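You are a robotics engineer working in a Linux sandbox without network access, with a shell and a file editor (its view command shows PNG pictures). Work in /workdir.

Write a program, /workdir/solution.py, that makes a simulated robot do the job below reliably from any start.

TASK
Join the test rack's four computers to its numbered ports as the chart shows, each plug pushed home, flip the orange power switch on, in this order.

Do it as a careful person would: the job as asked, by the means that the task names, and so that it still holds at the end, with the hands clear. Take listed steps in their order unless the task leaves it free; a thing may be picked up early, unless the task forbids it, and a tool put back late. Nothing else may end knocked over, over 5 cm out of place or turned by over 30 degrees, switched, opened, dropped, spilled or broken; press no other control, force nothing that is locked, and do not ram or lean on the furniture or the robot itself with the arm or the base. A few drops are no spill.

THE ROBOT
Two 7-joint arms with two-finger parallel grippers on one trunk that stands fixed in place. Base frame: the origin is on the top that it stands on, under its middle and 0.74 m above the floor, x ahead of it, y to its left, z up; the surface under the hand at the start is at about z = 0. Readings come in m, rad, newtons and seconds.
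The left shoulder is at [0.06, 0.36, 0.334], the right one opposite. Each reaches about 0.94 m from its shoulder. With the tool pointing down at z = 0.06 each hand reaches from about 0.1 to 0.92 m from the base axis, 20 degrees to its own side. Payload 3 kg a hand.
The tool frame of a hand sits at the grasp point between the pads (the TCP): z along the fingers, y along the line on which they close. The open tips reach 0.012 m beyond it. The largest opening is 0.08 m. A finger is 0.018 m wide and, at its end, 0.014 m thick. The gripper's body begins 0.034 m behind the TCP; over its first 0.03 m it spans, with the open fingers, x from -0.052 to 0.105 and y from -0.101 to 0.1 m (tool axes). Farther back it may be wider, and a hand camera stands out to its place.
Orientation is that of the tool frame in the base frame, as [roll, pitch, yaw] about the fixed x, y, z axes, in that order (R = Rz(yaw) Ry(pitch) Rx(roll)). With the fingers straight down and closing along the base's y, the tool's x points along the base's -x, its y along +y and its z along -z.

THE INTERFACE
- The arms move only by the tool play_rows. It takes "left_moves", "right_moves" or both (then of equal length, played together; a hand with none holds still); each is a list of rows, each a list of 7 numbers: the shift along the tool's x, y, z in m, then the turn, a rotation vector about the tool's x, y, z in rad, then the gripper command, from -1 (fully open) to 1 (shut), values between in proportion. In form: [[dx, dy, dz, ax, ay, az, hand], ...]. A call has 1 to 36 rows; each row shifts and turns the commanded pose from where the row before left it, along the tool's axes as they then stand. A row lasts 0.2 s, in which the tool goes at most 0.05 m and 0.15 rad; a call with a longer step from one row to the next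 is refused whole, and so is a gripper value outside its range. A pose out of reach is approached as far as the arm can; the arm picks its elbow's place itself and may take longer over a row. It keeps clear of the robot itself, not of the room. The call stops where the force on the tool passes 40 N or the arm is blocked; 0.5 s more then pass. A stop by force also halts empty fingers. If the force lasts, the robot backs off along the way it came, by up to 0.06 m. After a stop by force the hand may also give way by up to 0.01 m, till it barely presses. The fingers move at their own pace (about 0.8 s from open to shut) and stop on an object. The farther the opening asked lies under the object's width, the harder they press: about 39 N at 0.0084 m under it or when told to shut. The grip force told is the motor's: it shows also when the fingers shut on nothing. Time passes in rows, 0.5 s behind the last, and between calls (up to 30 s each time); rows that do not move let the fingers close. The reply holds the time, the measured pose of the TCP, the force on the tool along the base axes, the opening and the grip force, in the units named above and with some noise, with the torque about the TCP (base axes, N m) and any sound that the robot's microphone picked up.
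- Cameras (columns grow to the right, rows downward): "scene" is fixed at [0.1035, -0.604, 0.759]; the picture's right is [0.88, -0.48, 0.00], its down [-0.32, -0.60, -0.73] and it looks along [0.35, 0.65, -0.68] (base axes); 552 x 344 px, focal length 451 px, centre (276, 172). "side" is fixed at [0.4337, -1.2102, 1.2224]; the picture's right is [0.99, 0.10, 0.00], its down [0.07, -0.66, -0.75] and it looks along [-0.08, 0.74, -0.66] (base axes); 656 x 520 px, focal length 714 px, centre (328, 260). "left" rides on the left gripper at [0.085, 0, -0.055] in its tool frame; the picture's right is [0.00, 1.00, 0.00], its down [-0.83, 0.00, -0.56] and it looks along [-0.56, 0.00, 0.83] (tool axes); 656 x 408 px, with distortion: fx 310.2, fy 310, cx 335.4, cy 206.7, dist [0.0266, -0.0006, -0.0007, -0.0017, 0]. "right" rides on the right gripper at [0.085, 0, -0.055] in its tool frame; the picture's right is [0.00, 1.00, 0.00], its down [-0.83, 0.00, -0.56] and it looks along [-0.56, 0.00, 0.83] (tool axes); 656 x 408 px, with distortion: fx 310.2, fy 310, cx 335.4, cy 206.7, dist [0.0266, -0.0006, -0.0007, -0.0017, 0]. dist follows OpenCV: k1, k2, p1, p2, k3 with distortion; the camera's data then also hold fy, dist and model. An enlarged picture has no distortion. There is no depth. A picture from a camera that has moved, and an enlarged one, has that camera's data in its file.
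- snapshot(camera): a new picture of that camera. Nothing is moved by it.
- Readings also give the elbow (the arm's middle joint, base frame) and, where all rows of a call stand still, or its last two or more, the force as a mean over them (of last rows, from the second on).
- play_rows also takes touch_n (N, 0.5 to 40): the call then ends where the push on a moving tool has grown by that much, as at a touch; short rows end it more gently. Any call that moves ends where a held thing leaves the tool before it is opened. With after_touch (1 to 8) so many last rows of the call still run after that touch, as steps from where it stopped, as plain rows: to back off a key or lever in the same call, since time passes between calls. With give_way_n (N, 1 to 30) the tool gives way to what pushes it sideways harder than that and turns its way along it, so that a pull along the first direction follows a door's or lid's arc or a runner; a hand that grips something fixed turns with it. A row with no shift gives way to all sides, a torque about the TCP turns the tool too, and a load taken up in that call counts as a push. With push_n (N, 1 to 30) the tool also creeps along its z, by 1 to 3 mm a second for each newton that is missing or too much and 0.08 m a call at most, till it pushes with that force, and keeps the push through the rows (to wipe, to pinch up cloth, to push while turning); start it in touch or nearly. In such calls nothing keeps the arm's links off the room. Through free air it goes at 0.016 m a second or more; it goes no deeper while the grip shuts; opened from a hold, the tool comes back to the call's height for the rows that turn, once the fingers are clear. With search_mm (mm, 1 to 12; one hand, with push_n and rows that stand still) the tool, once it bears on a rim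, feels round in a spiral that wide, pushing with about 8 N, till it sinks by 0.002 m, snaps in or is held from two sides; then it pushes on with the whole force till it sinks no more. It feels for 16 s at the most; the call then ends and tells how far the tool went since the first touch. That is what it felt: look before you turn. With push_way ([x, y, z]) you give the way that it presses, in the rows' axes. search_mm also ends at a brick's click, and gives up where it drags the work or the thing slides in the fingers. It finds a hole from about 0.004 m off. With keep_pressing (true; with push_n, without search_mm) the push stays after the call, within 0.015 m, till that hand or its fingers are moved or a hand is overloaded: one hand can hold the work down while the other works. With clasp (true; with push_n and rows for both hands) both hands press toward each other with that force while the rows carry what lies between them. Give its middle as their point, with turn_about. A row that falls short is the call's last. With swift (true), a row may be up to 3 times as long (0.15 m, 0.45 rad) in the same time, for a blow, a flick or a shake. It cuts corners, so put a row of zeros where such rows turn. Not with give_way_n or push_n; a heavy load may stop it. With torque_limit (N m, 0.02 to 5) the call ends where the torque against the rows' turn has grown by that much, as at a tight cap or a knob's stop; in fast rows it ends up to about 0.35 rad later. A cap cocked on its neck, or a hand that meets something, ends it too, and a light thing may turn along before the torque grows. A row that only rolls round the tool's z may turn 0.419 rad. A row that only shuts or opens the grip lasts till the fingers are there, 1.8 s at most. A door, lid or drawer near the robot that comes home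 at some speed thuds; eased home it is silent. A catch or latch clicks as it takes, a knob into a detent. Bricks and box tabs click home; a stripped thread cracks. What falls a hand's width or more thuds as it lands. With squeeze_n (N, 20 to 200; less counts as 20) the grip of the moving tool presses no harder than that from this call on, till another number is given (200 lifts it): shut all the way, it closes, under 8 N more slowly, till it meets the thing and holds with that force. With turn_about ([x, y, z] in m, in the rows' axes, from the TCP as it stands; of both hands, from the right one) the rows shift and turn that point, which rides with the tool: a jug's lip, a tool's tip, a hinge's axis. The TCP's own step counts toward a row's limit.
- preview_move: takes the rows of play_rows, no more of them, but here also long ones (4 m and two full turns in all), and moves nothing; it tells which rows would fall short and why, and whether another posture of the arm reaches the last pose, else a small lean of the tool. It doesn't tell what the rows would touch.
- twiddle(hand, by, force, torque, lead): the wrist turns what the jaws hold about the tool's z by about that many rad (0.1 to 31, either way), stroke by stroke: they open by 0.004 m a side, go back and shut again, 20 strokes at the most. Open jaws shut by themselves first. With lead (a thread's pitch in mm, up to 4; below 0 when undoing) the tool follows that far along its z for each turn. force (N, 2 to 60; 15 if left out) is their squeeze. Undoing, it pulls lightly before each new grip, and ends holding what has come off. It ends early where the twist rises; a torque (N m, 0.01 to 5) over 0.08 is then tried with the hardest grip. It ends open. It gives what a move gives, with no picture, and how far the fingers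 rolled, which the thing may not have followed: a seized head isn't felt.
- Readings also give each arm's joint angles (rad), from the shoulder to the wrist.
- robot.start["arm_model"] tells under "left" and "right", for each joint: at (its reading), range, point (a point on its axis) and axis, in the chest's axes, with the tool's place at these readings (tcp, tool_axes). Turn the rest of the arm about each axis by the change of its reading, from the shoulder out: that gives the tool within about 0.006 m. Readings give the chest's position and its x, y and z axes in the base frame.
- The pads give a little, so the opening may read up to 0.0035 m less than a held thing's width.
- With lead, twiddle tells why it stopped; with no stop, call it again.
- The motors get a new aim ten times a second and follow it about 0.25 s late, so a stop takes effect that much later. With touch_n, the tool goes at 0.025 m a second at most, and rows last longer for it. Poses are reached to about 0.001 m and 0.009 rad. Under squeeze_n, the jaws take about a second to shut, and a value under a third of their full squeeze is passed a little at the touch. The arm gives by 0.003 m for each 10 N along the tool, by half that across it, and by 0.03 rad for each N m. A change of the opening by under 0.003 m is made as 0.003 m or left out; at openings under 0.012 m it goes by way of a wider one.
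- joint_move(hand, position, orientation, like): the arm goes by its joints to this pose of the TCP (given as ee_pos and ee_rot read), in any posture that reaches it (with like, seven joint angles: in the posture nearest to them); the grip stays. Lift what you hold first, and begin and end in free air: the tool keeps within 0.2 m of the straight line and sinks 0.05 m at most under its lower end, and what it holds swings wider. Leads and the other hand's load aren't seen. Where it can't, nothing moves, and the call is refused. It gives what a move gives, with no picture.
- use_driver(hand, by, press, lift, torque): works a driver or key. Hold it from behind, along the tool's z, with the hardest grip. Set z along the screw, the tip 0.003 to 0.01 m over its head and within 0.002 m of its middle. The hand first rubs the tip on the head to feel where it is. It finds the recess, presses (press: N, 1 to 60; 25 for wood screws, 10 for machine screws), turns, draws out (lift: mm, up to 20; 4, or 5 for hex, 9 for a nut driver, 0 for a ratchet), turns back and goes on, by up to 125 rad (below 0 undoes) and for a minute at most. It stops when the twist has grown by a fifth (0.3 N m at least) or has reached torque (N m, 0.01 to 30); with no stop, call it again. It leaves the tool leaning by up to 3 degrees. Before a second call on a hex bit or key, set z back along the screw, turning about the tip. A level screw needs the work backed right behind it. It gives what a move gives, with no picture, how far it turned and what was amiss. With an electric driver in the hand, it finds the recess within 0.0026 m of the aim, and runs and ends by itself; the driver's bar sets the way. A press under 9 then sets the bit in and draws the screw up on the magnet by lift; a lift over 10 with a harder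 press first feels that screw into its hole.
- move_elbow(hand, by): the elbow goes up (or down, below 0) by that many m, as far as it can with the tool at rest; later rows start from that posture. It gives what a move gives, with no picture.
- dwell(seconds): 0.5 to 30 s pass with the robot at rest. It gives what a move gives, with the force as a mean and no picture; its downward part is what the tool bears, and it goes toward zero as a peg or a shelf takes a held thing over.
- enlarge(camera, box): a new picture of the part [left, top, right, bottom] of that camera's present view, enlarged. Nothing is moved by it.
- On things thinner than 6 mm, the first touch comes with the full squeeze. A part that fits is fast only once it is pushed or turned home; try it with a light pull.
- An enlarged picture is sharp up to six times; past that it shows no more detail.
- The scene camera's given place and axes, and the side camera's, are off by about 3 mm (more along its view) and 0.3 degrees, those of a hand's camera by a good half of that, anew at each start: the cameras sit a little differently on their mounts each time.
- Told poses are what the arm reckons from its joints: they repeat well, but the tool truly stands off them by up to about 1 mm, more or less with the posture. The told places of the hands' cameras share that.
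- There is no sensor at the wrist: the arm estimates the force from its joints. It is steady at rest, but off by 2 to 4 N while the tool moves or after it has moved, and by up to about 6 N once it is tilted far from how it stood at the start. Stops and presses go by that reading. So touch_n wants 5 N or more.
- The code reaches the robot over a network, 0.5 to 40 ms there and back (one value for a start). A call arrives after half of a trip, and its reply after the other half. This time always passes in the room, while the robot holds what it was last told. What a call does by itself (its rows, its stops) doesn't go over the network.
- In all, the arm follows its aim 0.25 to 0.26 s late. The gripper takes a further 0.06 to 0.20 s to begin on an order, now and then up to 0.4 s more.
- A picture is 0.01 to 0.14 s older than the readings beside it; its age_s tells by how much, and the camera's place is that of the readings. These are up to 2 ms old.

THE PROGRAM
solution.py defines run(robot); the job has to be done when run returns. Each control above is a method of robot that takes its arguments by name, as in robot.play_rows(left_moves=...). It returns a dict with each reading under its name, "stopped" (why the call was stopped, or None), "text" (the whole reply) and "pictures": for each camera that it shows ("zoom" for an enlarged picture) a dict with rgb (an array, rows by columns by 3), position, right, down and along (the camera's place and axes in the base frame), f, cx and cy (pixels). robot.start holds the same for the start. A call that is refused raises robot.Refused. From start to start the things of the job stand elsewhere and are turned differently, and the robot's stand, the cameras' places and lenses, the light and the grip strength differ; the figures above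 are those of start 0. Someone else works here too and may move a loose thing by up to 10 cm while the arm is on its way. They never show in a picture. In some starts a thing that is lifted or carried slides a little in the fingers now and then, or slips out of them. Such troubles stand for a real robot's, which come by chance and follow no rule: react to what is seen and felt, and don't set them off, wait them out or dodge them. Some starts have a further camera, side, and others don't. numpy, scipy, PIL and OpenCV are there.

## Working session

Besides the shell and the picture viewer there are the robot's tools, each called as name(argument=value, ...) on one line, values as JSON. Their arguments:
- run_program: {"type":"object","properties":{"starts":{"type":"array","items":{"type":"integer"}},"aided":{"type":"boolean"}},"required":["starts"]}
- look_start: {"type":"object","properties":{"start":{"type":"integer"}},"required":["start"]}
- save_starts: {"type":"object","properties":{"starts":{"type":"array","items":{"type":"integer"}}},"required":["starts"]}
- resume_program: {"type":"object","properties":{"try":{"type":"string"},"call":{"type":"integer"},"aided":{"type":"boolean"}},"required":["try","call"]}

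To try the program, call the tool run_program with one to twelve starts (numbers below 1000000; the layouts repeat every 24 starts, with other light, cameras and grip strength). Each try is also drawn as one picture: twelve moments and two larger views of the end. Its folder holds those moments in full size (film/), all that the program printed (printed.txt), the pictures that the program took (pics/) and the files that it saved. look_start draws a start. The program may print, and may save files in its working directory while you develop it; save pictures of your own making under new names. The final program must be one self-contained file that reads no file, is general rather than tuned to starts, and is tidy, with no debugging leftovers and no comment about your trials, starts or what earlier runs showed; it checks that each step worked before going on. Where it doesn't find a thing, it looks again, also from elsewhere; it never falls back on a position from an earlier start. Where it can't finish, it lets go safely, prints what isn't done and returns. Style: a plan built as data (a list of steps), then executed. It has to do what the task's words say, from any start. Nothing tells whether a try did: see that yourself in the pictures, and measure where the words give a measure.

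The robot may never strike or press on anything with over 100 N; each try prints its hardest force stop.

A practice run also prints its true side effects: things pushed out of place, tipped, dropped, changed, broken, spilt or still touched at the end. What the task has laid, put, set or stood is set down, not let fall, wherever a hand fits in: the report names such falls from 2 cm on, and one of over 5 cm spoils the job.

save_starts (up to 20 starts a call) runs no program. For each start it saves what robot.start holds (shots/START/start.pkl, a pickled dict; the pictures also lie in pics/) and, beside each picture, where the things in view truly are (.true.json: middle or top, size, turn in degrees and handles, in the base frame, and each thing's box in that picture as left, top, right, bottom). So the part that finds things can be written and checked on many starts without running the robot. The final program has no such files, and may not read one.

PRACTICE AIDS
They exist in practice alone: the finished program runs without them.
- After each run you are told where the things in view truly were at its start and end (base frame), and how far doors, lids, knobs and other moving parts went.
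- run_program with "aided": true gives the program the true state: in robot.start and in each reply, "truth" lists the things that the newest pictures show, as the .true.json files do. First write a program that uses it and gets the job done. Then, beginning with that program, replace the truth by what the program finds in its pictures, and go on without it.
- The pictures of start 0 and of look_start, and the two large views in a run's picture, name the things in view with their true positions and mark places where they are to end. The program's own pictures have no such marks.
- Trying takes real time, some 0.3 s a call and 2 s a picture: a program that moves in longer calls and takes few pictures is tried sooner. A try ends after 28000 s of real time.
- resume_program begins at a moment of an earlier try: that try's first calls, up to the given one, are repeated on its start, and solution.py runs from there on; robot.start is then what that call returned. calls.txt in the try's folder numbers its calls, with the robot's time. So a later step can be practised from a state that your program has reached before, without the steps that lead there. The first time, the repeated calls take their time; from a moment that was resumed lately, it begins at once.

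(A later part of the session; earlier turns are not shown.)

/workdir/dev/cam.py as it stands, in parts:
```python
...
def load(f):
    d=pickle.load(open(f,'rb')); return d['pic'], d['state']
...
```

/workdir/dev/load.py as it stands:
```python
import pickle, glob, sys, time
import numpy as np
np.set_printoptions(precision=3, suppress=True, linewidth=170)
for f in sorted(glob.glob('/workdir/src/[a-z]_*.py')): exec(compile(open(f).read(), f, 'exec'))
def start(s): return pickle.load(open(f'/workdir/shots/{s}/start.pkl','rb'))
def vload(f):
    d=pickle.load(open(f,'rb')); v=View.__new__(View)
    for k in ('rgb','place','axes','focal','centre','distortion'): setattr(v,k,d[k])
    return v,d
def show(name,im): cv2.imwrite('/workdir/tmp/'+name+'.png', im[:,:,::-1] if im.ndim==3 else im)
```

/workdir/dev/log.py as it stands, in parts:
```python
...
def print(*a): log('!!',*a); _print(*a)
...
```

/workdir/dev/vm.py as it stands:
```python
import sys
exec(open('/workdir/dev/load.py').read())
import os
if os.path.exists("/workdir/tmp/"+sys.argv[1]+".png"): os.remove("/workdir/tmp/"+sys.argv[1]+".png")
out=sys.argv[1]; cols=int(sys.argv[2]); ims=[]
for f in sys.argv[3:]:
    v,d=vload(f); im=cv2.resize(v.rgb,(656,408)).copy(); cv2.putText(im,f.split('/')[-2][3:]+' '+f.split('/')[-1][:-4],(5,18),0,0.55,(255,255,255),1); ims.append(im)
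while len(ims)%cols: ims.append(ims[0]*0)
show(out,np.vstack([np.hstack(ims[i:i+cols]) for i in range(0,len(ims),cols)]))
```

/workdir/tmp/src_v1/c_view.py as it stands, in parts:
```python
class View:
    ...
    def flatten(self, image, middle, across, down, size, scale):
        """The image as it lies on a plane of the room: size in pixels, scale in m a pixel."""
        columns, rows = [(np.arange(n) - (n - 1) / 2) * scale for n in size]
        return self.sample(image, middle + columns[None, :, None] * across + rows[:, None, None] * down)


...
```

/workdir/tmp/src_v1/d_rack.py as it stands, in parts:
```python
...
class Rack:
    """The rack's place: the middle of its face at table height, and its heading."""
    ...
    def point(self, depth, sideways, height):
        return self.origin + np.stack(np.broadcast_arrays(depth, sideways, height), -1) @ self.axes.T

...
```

View /workdir/tmp/m.png

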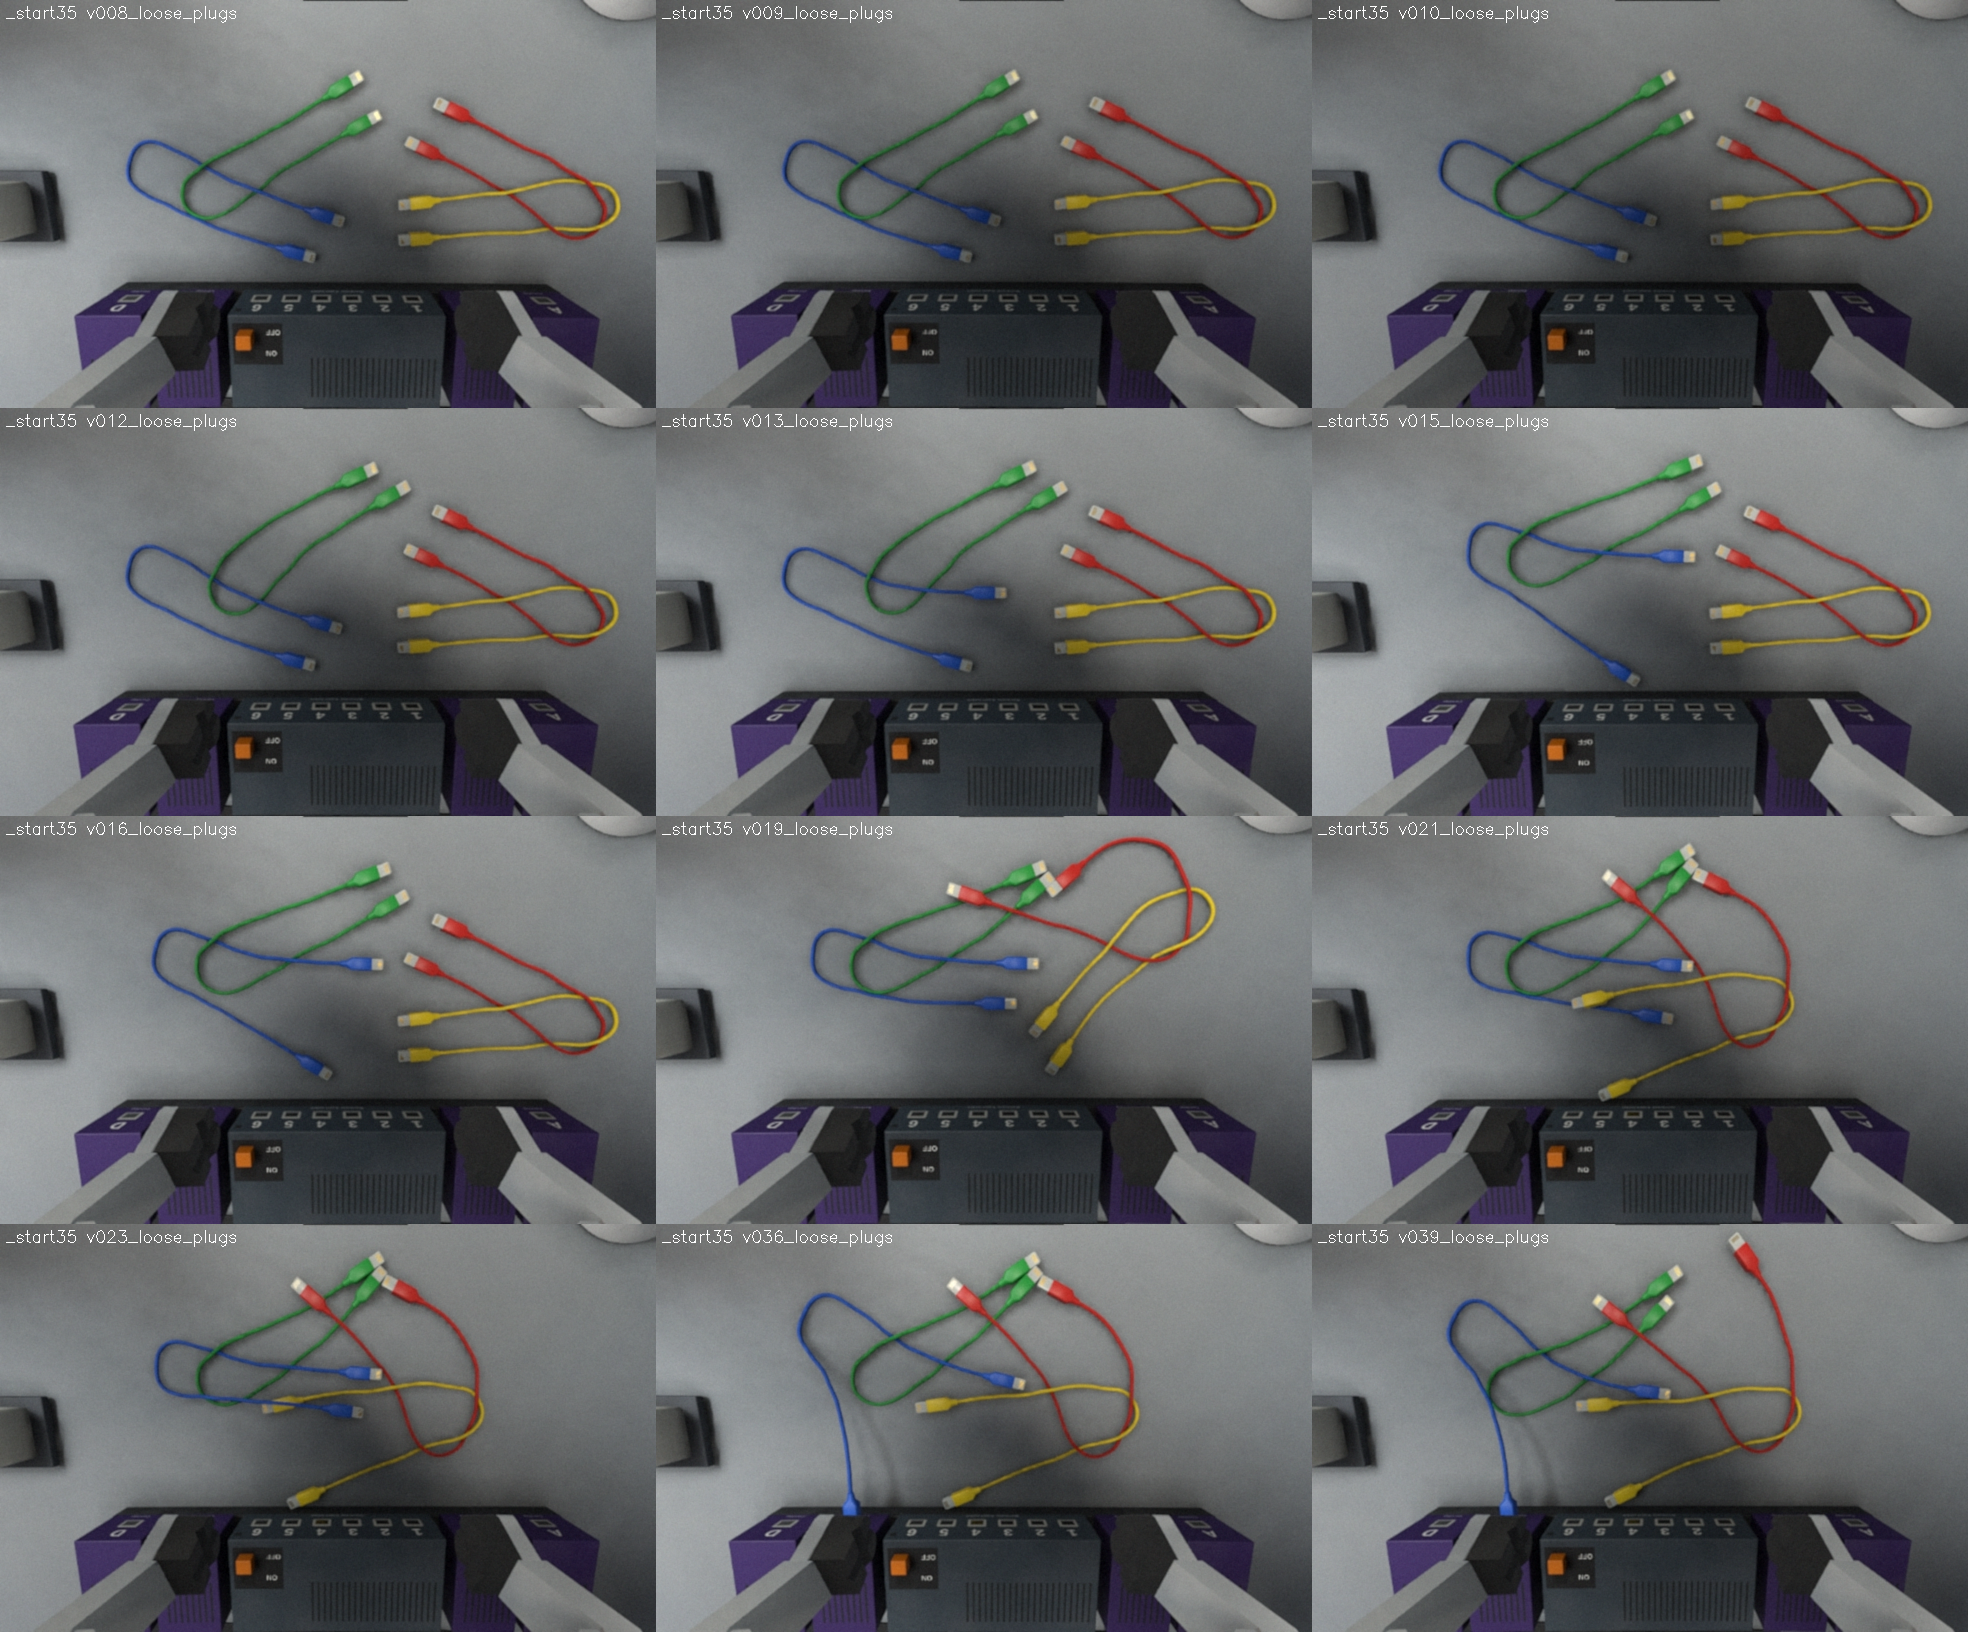

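```bash
cd /workdir; python dev/sum.py runs/032_*36 | cut -c1-250 | head -30; grep -n -B22 -A14 "fell short" runs/032_start36/log.txt | cut -c1-330 | head -70
```

```text
032_start36 rr:t0.25:roll <ok> 
   !!v010 plug the red lead into its computer: a move fell short
   
   STOP@v010   48 r joint 389.7 378.0 71.8 F 2 -0 0 w0.0 [1.2, 1.3, 0.1, 0.6, -0.3, 1.2, -1.7] STOP stopped (right hand): the held thing left the tool; the command
   | [s] (b) [s] (y) [s] 
   !!v020 make room: the fingers cannot get at a red plug
   | 
   !!v021 make room: the fingers cannot get at a red plug
   | 
   !!v022 make room: the fingers cannot get at a red plug
   | 
   !!v023 make room: the fingers cannot get at a red plug
   | 
   !!v024 make room: the fingers cannot get at a red plug
   yr <ok> b <ok> g <ok> 
   !!v034 plug the red lead into its computer: the hand cannot take a red plug
   
   !!v035 plug the red lead into its computer: the hand cannot take a red plug
   
   !!v036 plug the red lead into its computer: the hand cannot take a red plug
   
   !!v037 plug the red lead into its computer: the hand cannot take a red plug
   
   !!v038 plug the red lead into its computer: the hand cannot take a red plug
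   yr <ok> b <ok> g <ok> rr:sk0.2:roll:a1 REFUSED 
   !!v049 plug the red lead into its port: something is in the fingers' way at the red plug
   rr:sk0.4@0.06 <ok> 
   !!v053 plug the red lead into its computer: the hand cannot take a red plug
   
   !!v054 plug the red lead into its computer: the hand cannot take a red plug
27-< loose_plugs [b(360,8|114|0.95) y(327,209|-110|0.92) b(320,-10|114|0.95) r(286,305|-89|0.95) y(286,224|-110|0.90) g(265,154|57|0.95) r(242,305|-88|0.96) g(228,179|57|0.95)]
28-< lies_on_top True
29-> take r(286,305|-89|0.95) right [. .] G(sk0.0 t0.25 r-0.12 a-3 o25 REV)
30-  23 r play_ 314.5 164.9 270.0 F 2 -0 2 w24.6  
31-  25 r joint 286.9 310.4 74.1 F -1 -1 0 w24.6 [1.2, 1.0, 0.1, 1.1, -0.0, 1.3, -0.4] 
32-  PIC v009_take b(360,8,6|114,90) b(320,-10,6|114,90) g(265,155,6|57,90) g(228,179,6|57,90) r(285,306,6|-89,90) r(241,305,6|-89,90) y(327,209,6|-110,90) y(285,224,6|-110,90)
33-  27 r play_ 286.2 311.4 49.3 F 0 -1 1 w24.6  
34-  28 r play_ 286.4 311.1 33.2 F -0 -1 2 w24.6  
35-  29 r play_ 286.4 310.7 19.2 F 0 -2 2 w24.6  
36-  30 r play_ 286.4 310.8 19.4 F 0 -2 3 w13.1  
37-  32 r play_ 286.1 311.1 73.8 F 1 -0 -1 w13.1  
38-  33 r joint 318.7 345.6 77.9 F -0 -2 -1 w13.1 [1.2, 1.0, 0.1, 1.1, -0.2, 1.1, -1.0] 
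39-  35 r joint 352.2 380.6 74.3 F -0 -2 -0 w13.1 [1.2, 1.1, 0.1, 1.0, -0.3, 1.0, -1.7] 
40-  36 r play_ 352.4 380.2 61.9 F 0 -2 1 w13.1  
41-  36 r play_ 352.3 380.0 61.6 F 0 -2 0 w13.1  
42-  PIC v010_present b(360,8,6|114,90) b(320,-10,6|114,90) g(265,155,6|57,90) g(228,179,6|57,90) r(357,380,48|0,90) r(242,305,6|-81,90) y(327,209,6|-110,90) y(285,224,6|-110,90)
43-< held_plug [[0.3574 0.3801 0.0486] rot[0.    0.    0.002]]
44-> insert red 0 [0.3574 0.3801 0.0486] rot[0.    0.    0.002]
45-  37 r play_ 365.4 379.8 61.2 F -1 -1 -1 w13.1  
46-  38 r play_ 380.6 379.7 60.9 F -2 -0 0 w13.1  
47-  40 r play_ 387.8 380.7 61.0 F -5 0 1 w13.1  
48-  46 r play_ 399.9 380.8 62.4 F -2 -0 -0 w13.1  STOP stopped in row 3 (right hand): it sank and bears again, or is held from two sides; the commanded pose is now t right hand out of reach, approached as far as the arm can: row 3 (row 3: the arm is stretched; short by 0.0 m and 0.0 rad) the right tool went since the first touc
49:!! plug the red lead into its computer: a move fell short
50-  47 r play_ 399.5 380.1 65.0 F 4 13 -16 w13.1  
51-  48 r joint 389.7 378.0 71.8 F 2 -0 0 w0.0 [1.2, 1.3, 0.1, 0.6, -0.3, 1.2, -1.7] STOP stopped (right hand): the held thing left the tool; the commanded pose is now the measured one
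52-  50 r play_ 299.4 377.7 74.3 F 2 -1 -0 w0.0  
53-  51 r play_ 299.7 377.8 41.4 F 1 -1 -0 w0.0  
54-  53 r play_ 299.8 378.1 18.8 F 0 -0 2 w0.0  
55-  54 r play_ 299.9 378.1 18.8 F 0 -0 2 w8.0  
56-  55 r play_ 299.7 377.3 32.6 F 0 -1 0 w8.0  
57-  56 r play_ 299.6 377.4 33.2 F 0 -1 -1 w35.8  
58-  57 r play_ 299.6 377.4 74.3 F 1 -1 -2 w35.8  
59-> plug_in_early red 0
60-  60 r joint 292.4 221.4 202.1 F 0 -0 -0 w35.8 [0.7, 0.7, 0.6, 1.5, -0.3, 1.4, -0.1] 
61-  63 r joint 284.7 65.3 269.5 F 1 -1 2 w35.8 [-0.4, 0.1, 1.4, 2.2, 0.3, 1.2, 0.8] 
62-  64 r play_ 284.7 65.3 269.5 F 1 -1 2 w79.4  
63-  PIC v011_loose_plugs b(360,8,6|114,90) b(320,-10,6|114,90) g(265,155,6|57,90) g(228,179,6|57,90) r(403,381,49|0,88) r(242,304,6|-75,90) y(327,209,6|-110,90) y(285,224,6|-110,90)
```

```bash
cd /workdir; python dev/sum.py runs/032_*37 | cut -c1-400 | head -60
```

```text
032_start37 rr <ok> | (y:t0.45:roll) [s] (b:roll) [s] yr:t0.25 <ok> b <ok> gr:a20 
   !!v026 plug the green lead into its computer: the green plug does not lie as it was seen
   [s] g:sk0.4:a-7 
   !!v031 plug the green lead into its computer: the green plug is not held well
   (g:sk0.4:a-7) g <ok> yr <ok> [s] b:roll 
   !!v042 plug the blue lead into its port: the blue plug does not lie as it was seen
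   b:roll@none 
   !!v045 plug the blue lead into its port: the blue plug does not sit in the fingers as it should
   [s] b@none side-1 TURN@v051 b (b:roll) b side1 TURN@v058 bL (b) b side1 TURN@v065 bL (b) b side1 TURN@v072 bL (b) b side1 TURN@v079 bL (b) b side1 TURN@v086 bL (b) b side1 TURN@v093 bL 
   !!v094 plug the blue lead into its port: the blue plug does not come to lie with its contacts up
   [s] b side1 TURN@v099 bL [s] b side1 TURN@v105 bL [s] b side1 TURN@v111 bL [s] b side1 TURN@v117 bL [s] b side1 TURN@v123 bL [s] b side1 TURN@v129 bL [s] b side1 TURN@v135 bL 
   !!v136 plug the blue lead into its port: the blue plug does not come to lie with its contacts up
   b side1 TURN@v140 bL b side1 TURN@v145 bL b side1 TURN@v150 bL b side1 TURN@v155 bL b side1 TURN@v160 bL b side1 TURN@v165 bL b side1 TURN@v170 bL 
   !!v171 plug the blue lead into its port: the blue plug does not come to lie with its contacts up
   (g:sk0.2:a1) (g:sk0.2:a1) g <ok> r:sk0.2:a-7 
   !!v180 plug the red lead into its port: the red plug does not lie as it was seen
   r:sk0.2:a-7 
   !!v182 plug the red lead into its port: the red plug does not lie as it was seen
   b 
   !!v184 plug the red lead into its port: the blue plug does not lie as it was seen
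   [s] r:sk0.2:a-7 
   !!v187 plug the red lead into its port: the red plug does not lie as it was seen
   r:sk0.2:a-7 
   !!v189 plug the red lead into its port: the red plug does not lie as it was seen
   b side1 TURN@v193 bL (b:a1) <pop> [^] b@none TURN@v201 bL b@none TURN@v206 bL b@none TURN@v211 bL b@none TURN@v216 bL b@none TURN@v221 bL b@none TURN@v226 bL 
   !!v227 plug the blue lead into its port: the blue plug does not come to lie with its contacts up
   b@none TURN@v231 bL b@none TURN@v236 bL b@none TURN@v241 bL b@none TURN@v246 bL b@none TURN@v251 bL b@none TURN@v256 bL b@none TURN@v261 bL 
   !!v262 plug the blue lead into its port: the blue plug does not come to lie with its contacts up
   (b) b@none TURN@v268 bL (b) b@none TURN@v275 bL (b) b@none TURN@v282 bL (b) b@none TURN@v289 bL (b) b@none TURN@v296 bL (b) b@none TURN@v303 bL (b) b@none TURN@v310 bL 
   !!v311 plug the blue lead into its port: the blue plug does not come to lie with its contacts up
   [s] b@none TURN@v316 bL [s] b@none TURN@v322 bL [s] b@none TURN@v328 bL [s] b@none TURN@v334 bL [s] b@none TURN@v340 bL [s] b@none TURN@v346 bL [s] b@none TURN@v352 bL 
   !!v353 plug the blue lead into its port: the blue plug does not come to lie with its contacts up
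   b@none TURN@v357 bL b@none TURN@v362 bL b@none TURN@v367 bL b@none TURN@v372 bL b@none TURN@v377 bL b@none TURN@v382 bL b@none TURN@v387 bL 
   !!v388 plug the blue lead into its port: the blue plug does not come to lie with its contacts up
   
   !!v388 Not done: plug the blue lead into its port; plug the green lead into its port; plug the red lead 
   END6
```

```bash
cd /workdir; R=runs/032_start37; ls $R/*.pkl | xargs -n1 basename | head -66 | tr '\n' ' '; python dev/vm.py m 3 $R/v008_* $R/v011_* $R/v018_* $R/v021_* $R/v024_* $R/v027_* $R/v032_* $R/v036_* $R/v039_* $R/v040_* $R/v044_* $R/v045_*
```

```text
v000_locate_rack.pkl v001_locate_rack.pkl v002_locate_rack.pkl v003_locate_rack.pkl v004_read_wiring.pkl v005_read_wiring.pkl v006_read_wiring.pkl v007_read_wiring.pkl v008_loose_plugs.pkl v009_take.pkl v010_present.pkl v011_loose_plugs.pkl v012_loose_plugs.pkl v013_take.pkl v014_loose_plugs.pkl v015_loose_plugs.pkl v016_take.pkl v017_loose_plugs.pkl v018_loose_plugs.pkl v019_loose_plugs.pkl v020_take.pkl v021_present.pkl v022_loose_plugs.pkl v023_take.pkl v024_present.pkl v025_loose_plugs.pkl v026_take.pkl v027_loose_plugs.pkl v028_loose_plugs.pkl v029_loose_plugs.pkl v030_loose_plugs.pkl v031_take.pkl v032_loose_plugs.pkl v033_take.pkl v034_loose_plugs.pkl v035_take.pkl v036_present.pkl v037_loose_plugs.pkl v038_take.pkl v039_present.pkl v040_loose_plugs.pkl v041_loose_plugs.pkl v042_take.pkl v043_loose_plugs.pkl v044_take.pkl v045_present.pkl v046_loose_plugs.pkl v047_loose_plugs.pkl v048_take.pkl v049_present.pkl v050_loose_plugs.pkl v051_contacts_side.pkl v052_take.pkl v053_loose_plugs.pkl v054_take.pkl v055_loose_plugs.pkl v056_take.pkl v057_loose_plugs.pkl v058_contacts_side.pkl v059_take.pkl v060_loose_plugs.pkl v061_take.pkl v062_loose_plugs.pkl v063_take.pkl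 v064_loose_plugs.pkl v065_contacts_side.pkl xargs: basename: terminated by signal 13
```

View /workdir/tmp/m.png

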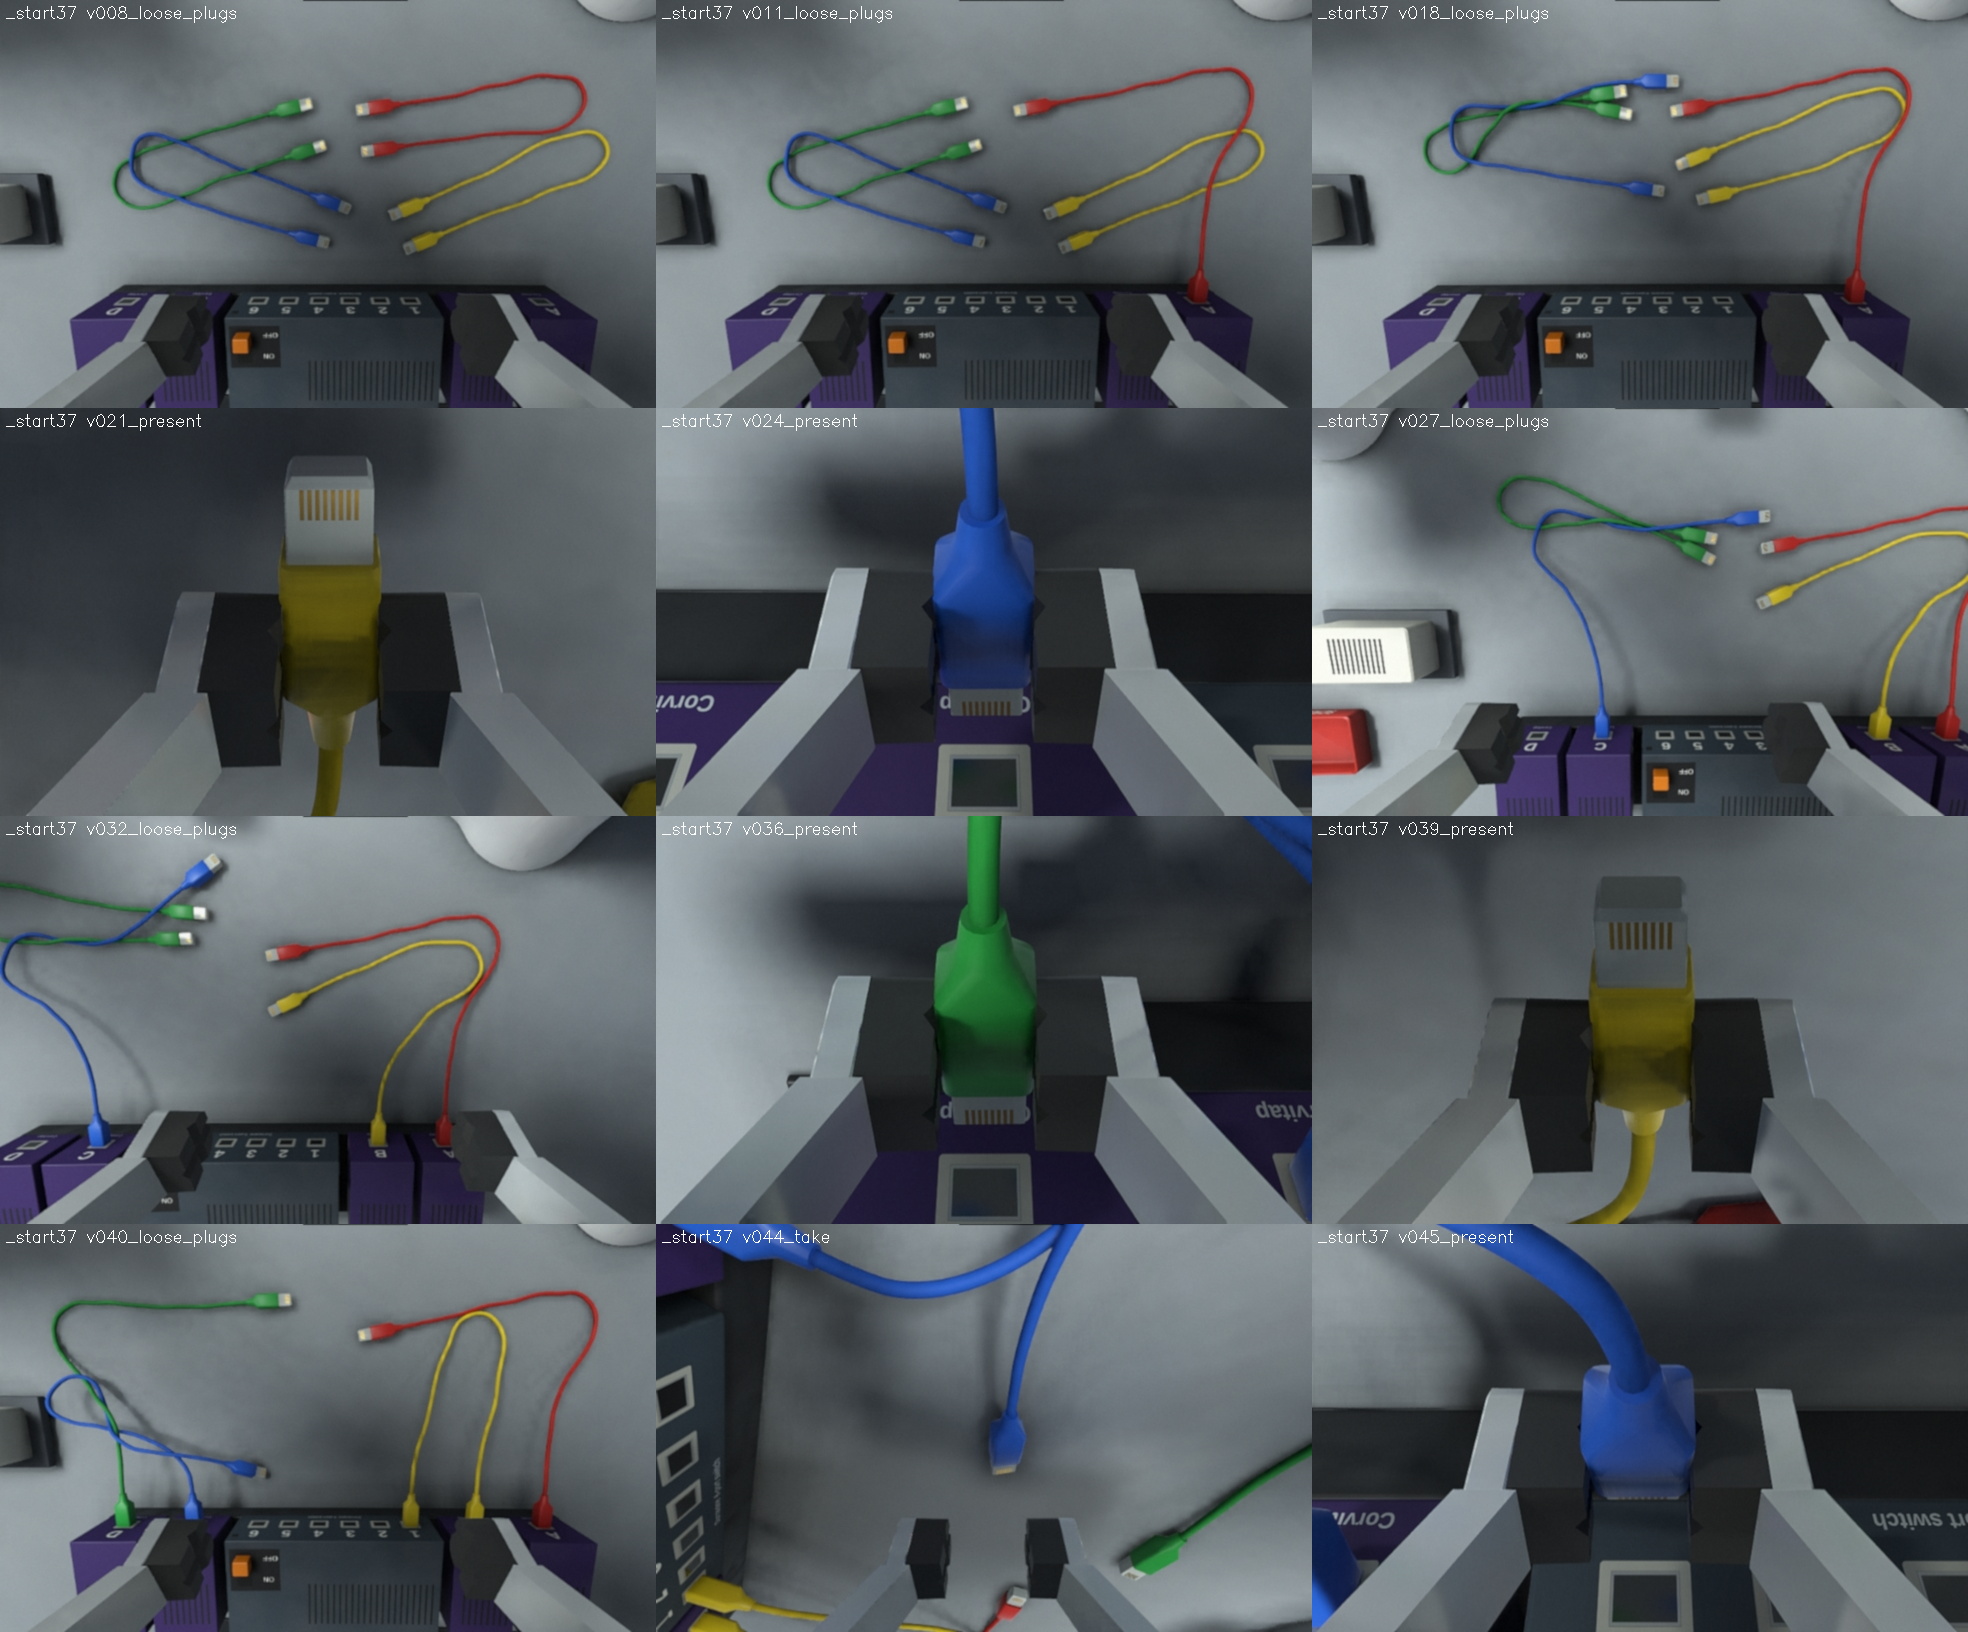

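```bash
cd /workdir; R=runs/032_start37; python dev/vm.py m 3 $R/v046_* $R/v047_* $R/v049_* $R/v050_* $R/v051_* $R/v053_* $R/v057_* $R/v058_* $R/v060_* $R/v136_* $R/v194_* $R/v202_*; pip list 2>/dev/null | wc -l; pip list 2>/dev/null | tr -s ' ' | tr '\n' ';' | cut -c1-900
```

```text
0
```

View /workdir/tmp/m.png

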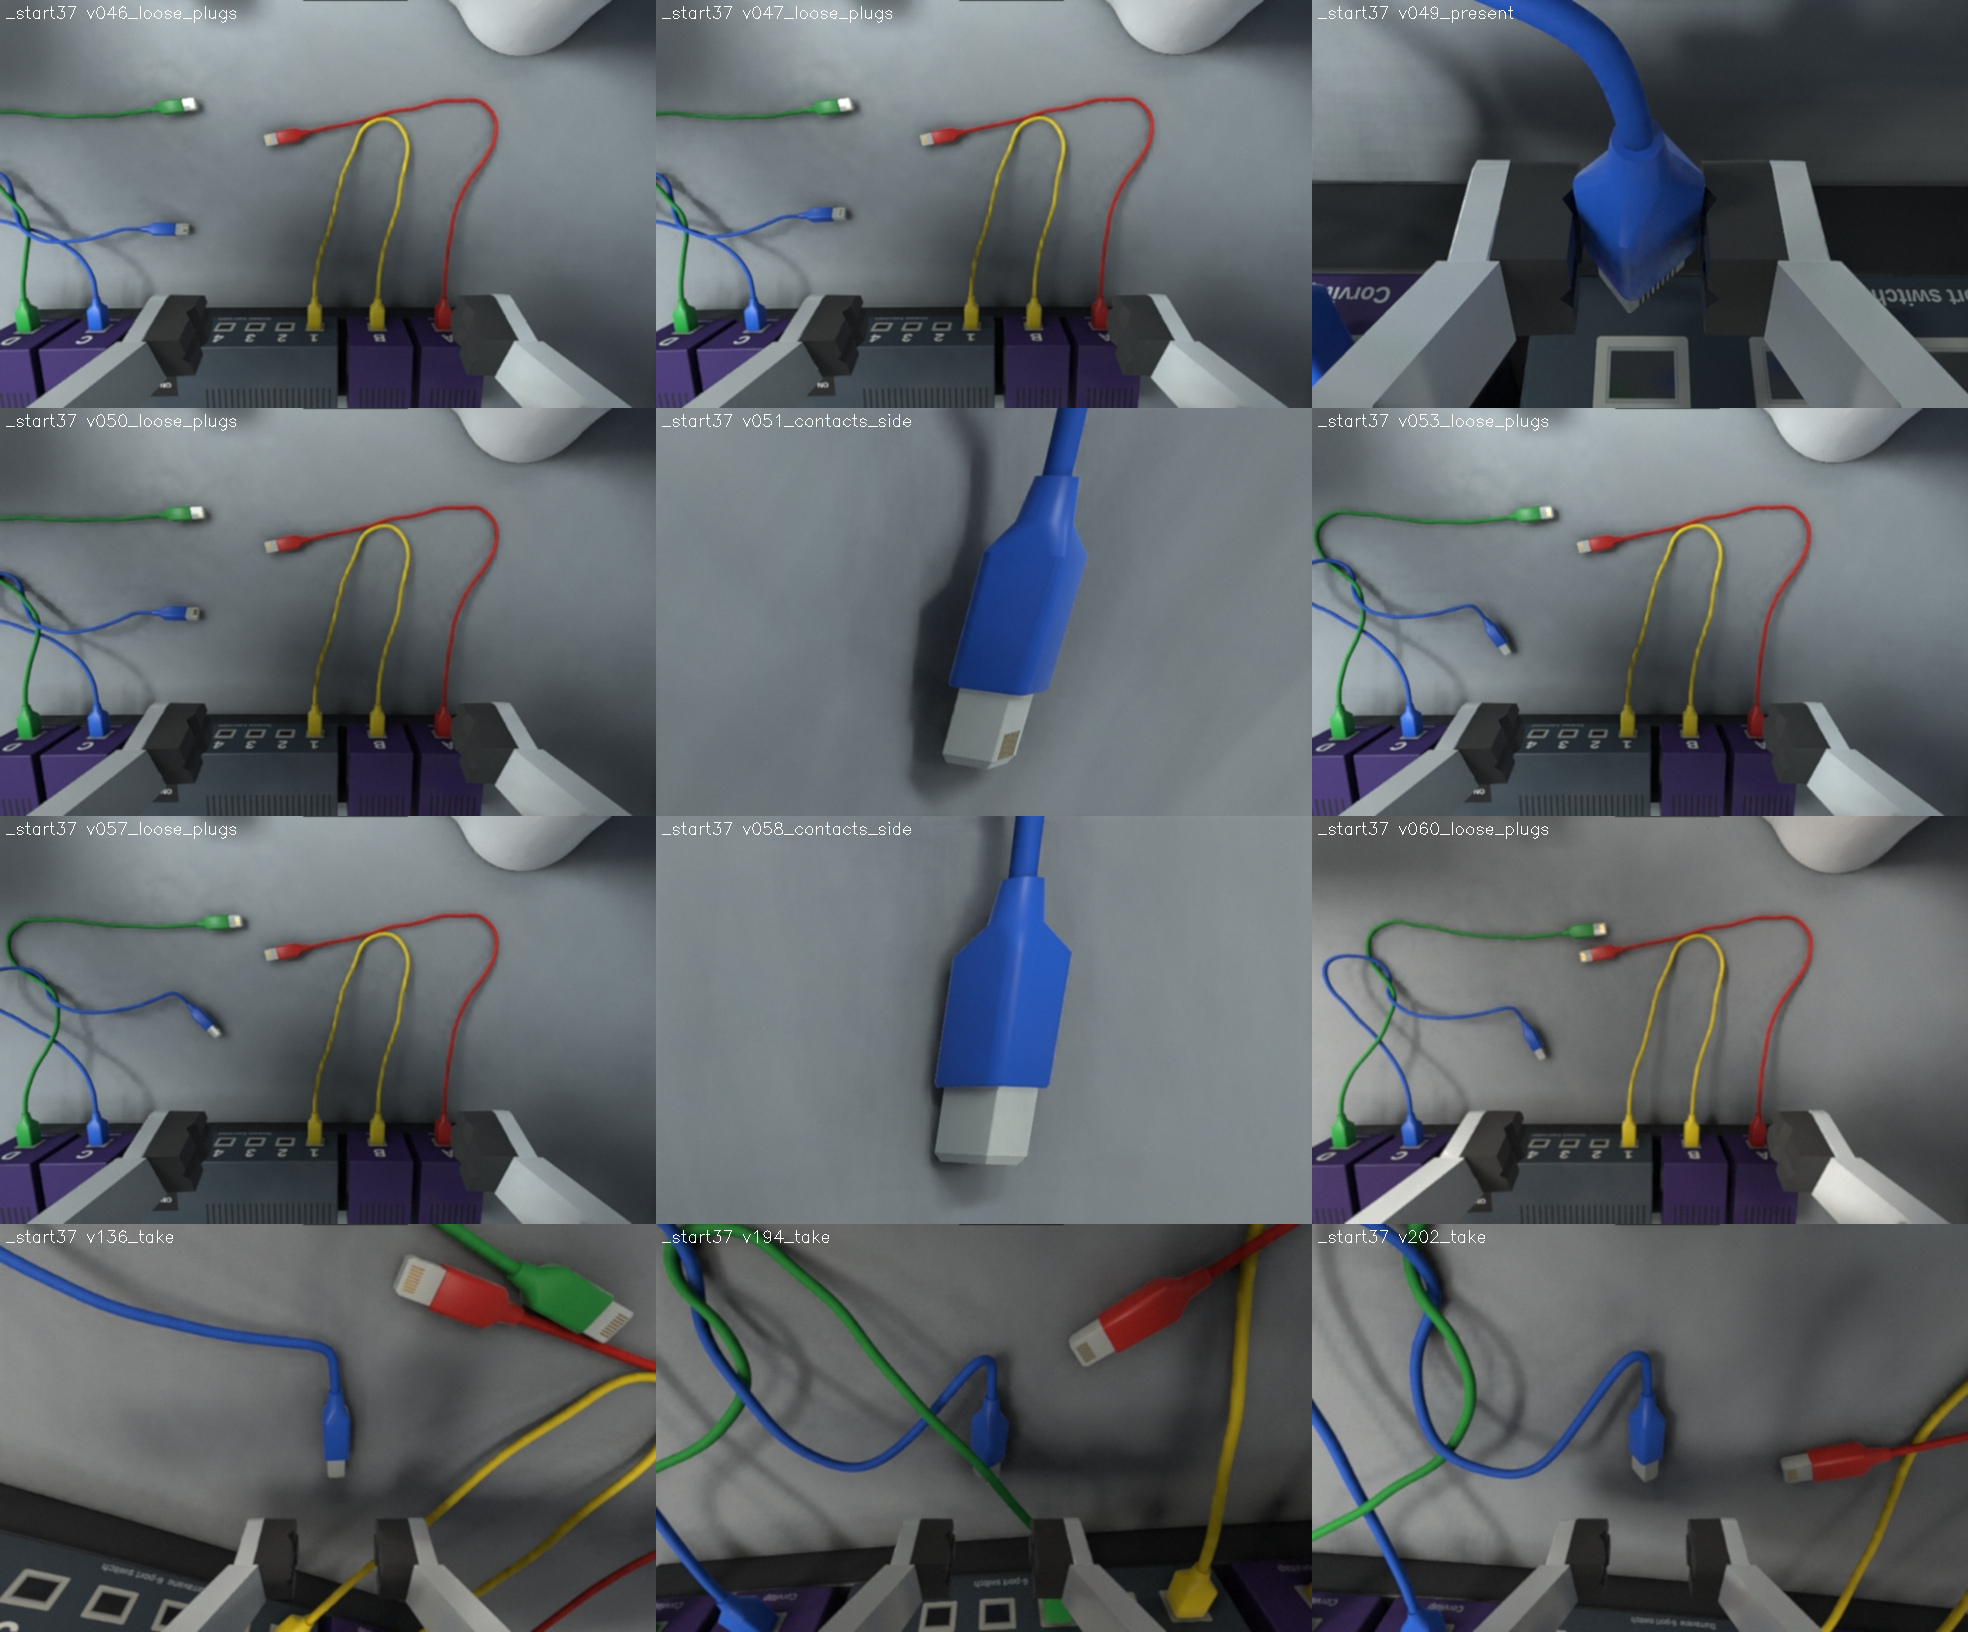

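```bash
cd /workdir; cat dev/layouts.py; python dev/layouts.py; ls -la tmp/*.png | tail -5
```

```text
exec(open('/workdir/dev/load.py').read())
LAY=pickle.load(open('/workdir/tmp/L.pkl','rb'))
def layout(s):
    T=LAY[s]; sw=[t for t in T if 'switch' in t[0]]
    sw=sw[0][1]; rack=Rack(np.array([sw[0]-0.021,sw[1]+0.0865,0]),0.0)
    return rack,[Plug(t[0].split()[0],np.array(t[1]),wrapped(np.radians(float(t[2])+90)),1) for t in T if 'plug' in t[0]]
COL={'red':(220,40,40),'yellow':(200,170,0),'green':(30,160,50),'blue':(40,80,220)}
def draw(rack,P,title='',k=850):
    im=np.full((int(0.30*k),int(0.6*k),3),235,np.uint8)
    px=lambda p:np.round(np.stack([(0.3-(p[...,1]-rack.origin[1]))*k,(0.43-p[...,0])*k],-1)).astype(np.int32)
    cv2.line(im,px(rack.point(0,.25,0)),px(rack.point(0,-.25,0)),(0,0,0),2); cv2.line(im,px(rack.point(-.108,.3,0)),px(rack.point(-.108,-.3,0)),(180,180,180),1)
    for j in range(10): cv2.circle(im,px(rack.jack(j)),3,(90,0,120),-1)
    for y in (.36,-.36): cv2.circle(im,px(np.array([.06,y,0])),int(.33*k),(150,200,200),1)
    for p in P:
        cv2.fillPoly(im,[px(p.points([-.0175,-.01,.0105,.0105,-.01,-.0175],[.003,.007,.007,-.007,-.007,-.003]))],COL[p.colour])
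        cv2.polylines(im,[px(p.points([.0105,.0235,.0235,.0105],[.006,.006,-.006,-.006]))],True,(90,90,90))
        cv2.polylines(im,[px(p.points([-.0175,-.1]))],False,COL[p.colour],2)
    cv2.putText(im,title,(4,im.shape[0]-8),0,0.5,(0,0,0),1); im[-1]=0; im[:,-1]=0
    return im
if __name__=='__main__':
    ims=[draw(*layout(s),f'{s} yc={layout(s)[0].origin[1]:.3f} n={len(layout(s)[1])}',640) for s in range(24)]
    show('a',np.vstack([np.hstack(ims[i*4:i*4+4]) for i in range(6)]))
-rw-r--r-- 1 agent agent 2873570 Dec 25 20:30 tmp/b.png
-rw-r--r-- 1 agent agent 3516562 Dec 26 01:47 tmp/m.png
-rw-r--r-- 1 agent agent 3158977 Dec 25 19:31 tmp/m_scene.png
-rw-r--r-- 1 agent agent 5418855 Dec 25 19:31 tmp/m_side.png
-rw-r--r-- 1 agent agent 5425817 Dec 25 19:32 tmp/m_side2.png
```

```bash
cd /workdir; cat dev/load.py; python - <<'E'
import glob,re,os
d={}
for f in sorted(glob.glob('runs/*/v008_loose_plugs.pkl')):
    s=int(f.split('start')[1].split('/')[0]); d.setdefault(s%24,[]).append(f.split('/')[1])
for k in sorted(d): print(k,d[k])
E
```

```text
import pickle, glob, sys, time
import numpy as np
np.set_printoptions(precision=3, suppress=True, linewidth=170)
for f in sorted(glob.glob('/workdir/src/[a-z]_*.py')): exec(compile(open(f).read(), f, 'exec'))
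def start(s): return pickle.load(open(f'/workdir/shots/{s}/start.pkl','rb'))
def vload(f):
    d=pickle.load(open(f,'rb')); v=View.__new__(View)
    for k in ('rgb','place','axes','focal','centre','distortion'): setattr(v,k,d[k])
    return v,d
def show(name,im): cv2.imwrite('/workdir/tmp/'+name+'.png', im[:,:,::-1] if im.ndim==3 else im)
0 ['014_start0', '017_start0', '018_start0', '031_start0']
1 ['021_start25']
2 ['014_start2', '021_start26']
3 ['021_start27']
4 ['017_start4', '018_start4']
5 ['021_start29']
6 ['018_start6']
7 ['021_start31']
8 ['021_start32']
9 ['021_start33']
10 ['021_start34']
11 ['032_start35']
12 ['032_start36']
13 ['032_start37']
14 ['014_start14', '017_start14']
15 ['032_start39']
16 ['032_start40']
17 ['018_start17']
18 ['032_start42']
19 ['032_start43']
20 ['032_start44']
```

```bash
cd /workdir; cat > dev/firsts.py <<'E'
exec(open('/workdir/dev/load.py').read())
d={}
for f in sorted(glob.glob('/workdir/runs/*/v008_loose_plugs.pkl')):
    s=int(f.split('start')[1].split('/')[0]); d[s%24]=f
ims=[]
for k in sorted(d):
    v,dd=vload(d[k]); r=Rack(*dd['rack'])
    im=v.flatten(v.rgb,r.point(-0.13,0,0.003),-r.left,-r.inward,(660,300),1e-3).copy()
    cv2.putText(im,'%d y=%.2f'%(k,r.origin[1]),(5,18),0,0.55,(255,255,255),1); ims.append(im)
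while len(ims)%3: ims.append(ims[0]*0)
show('m',np.vstack([np.hstack(ims[i:i+3]) for i in range(0,len(ims),3)]))
E
python dev/firsts.py
```

```text
(no output)
```

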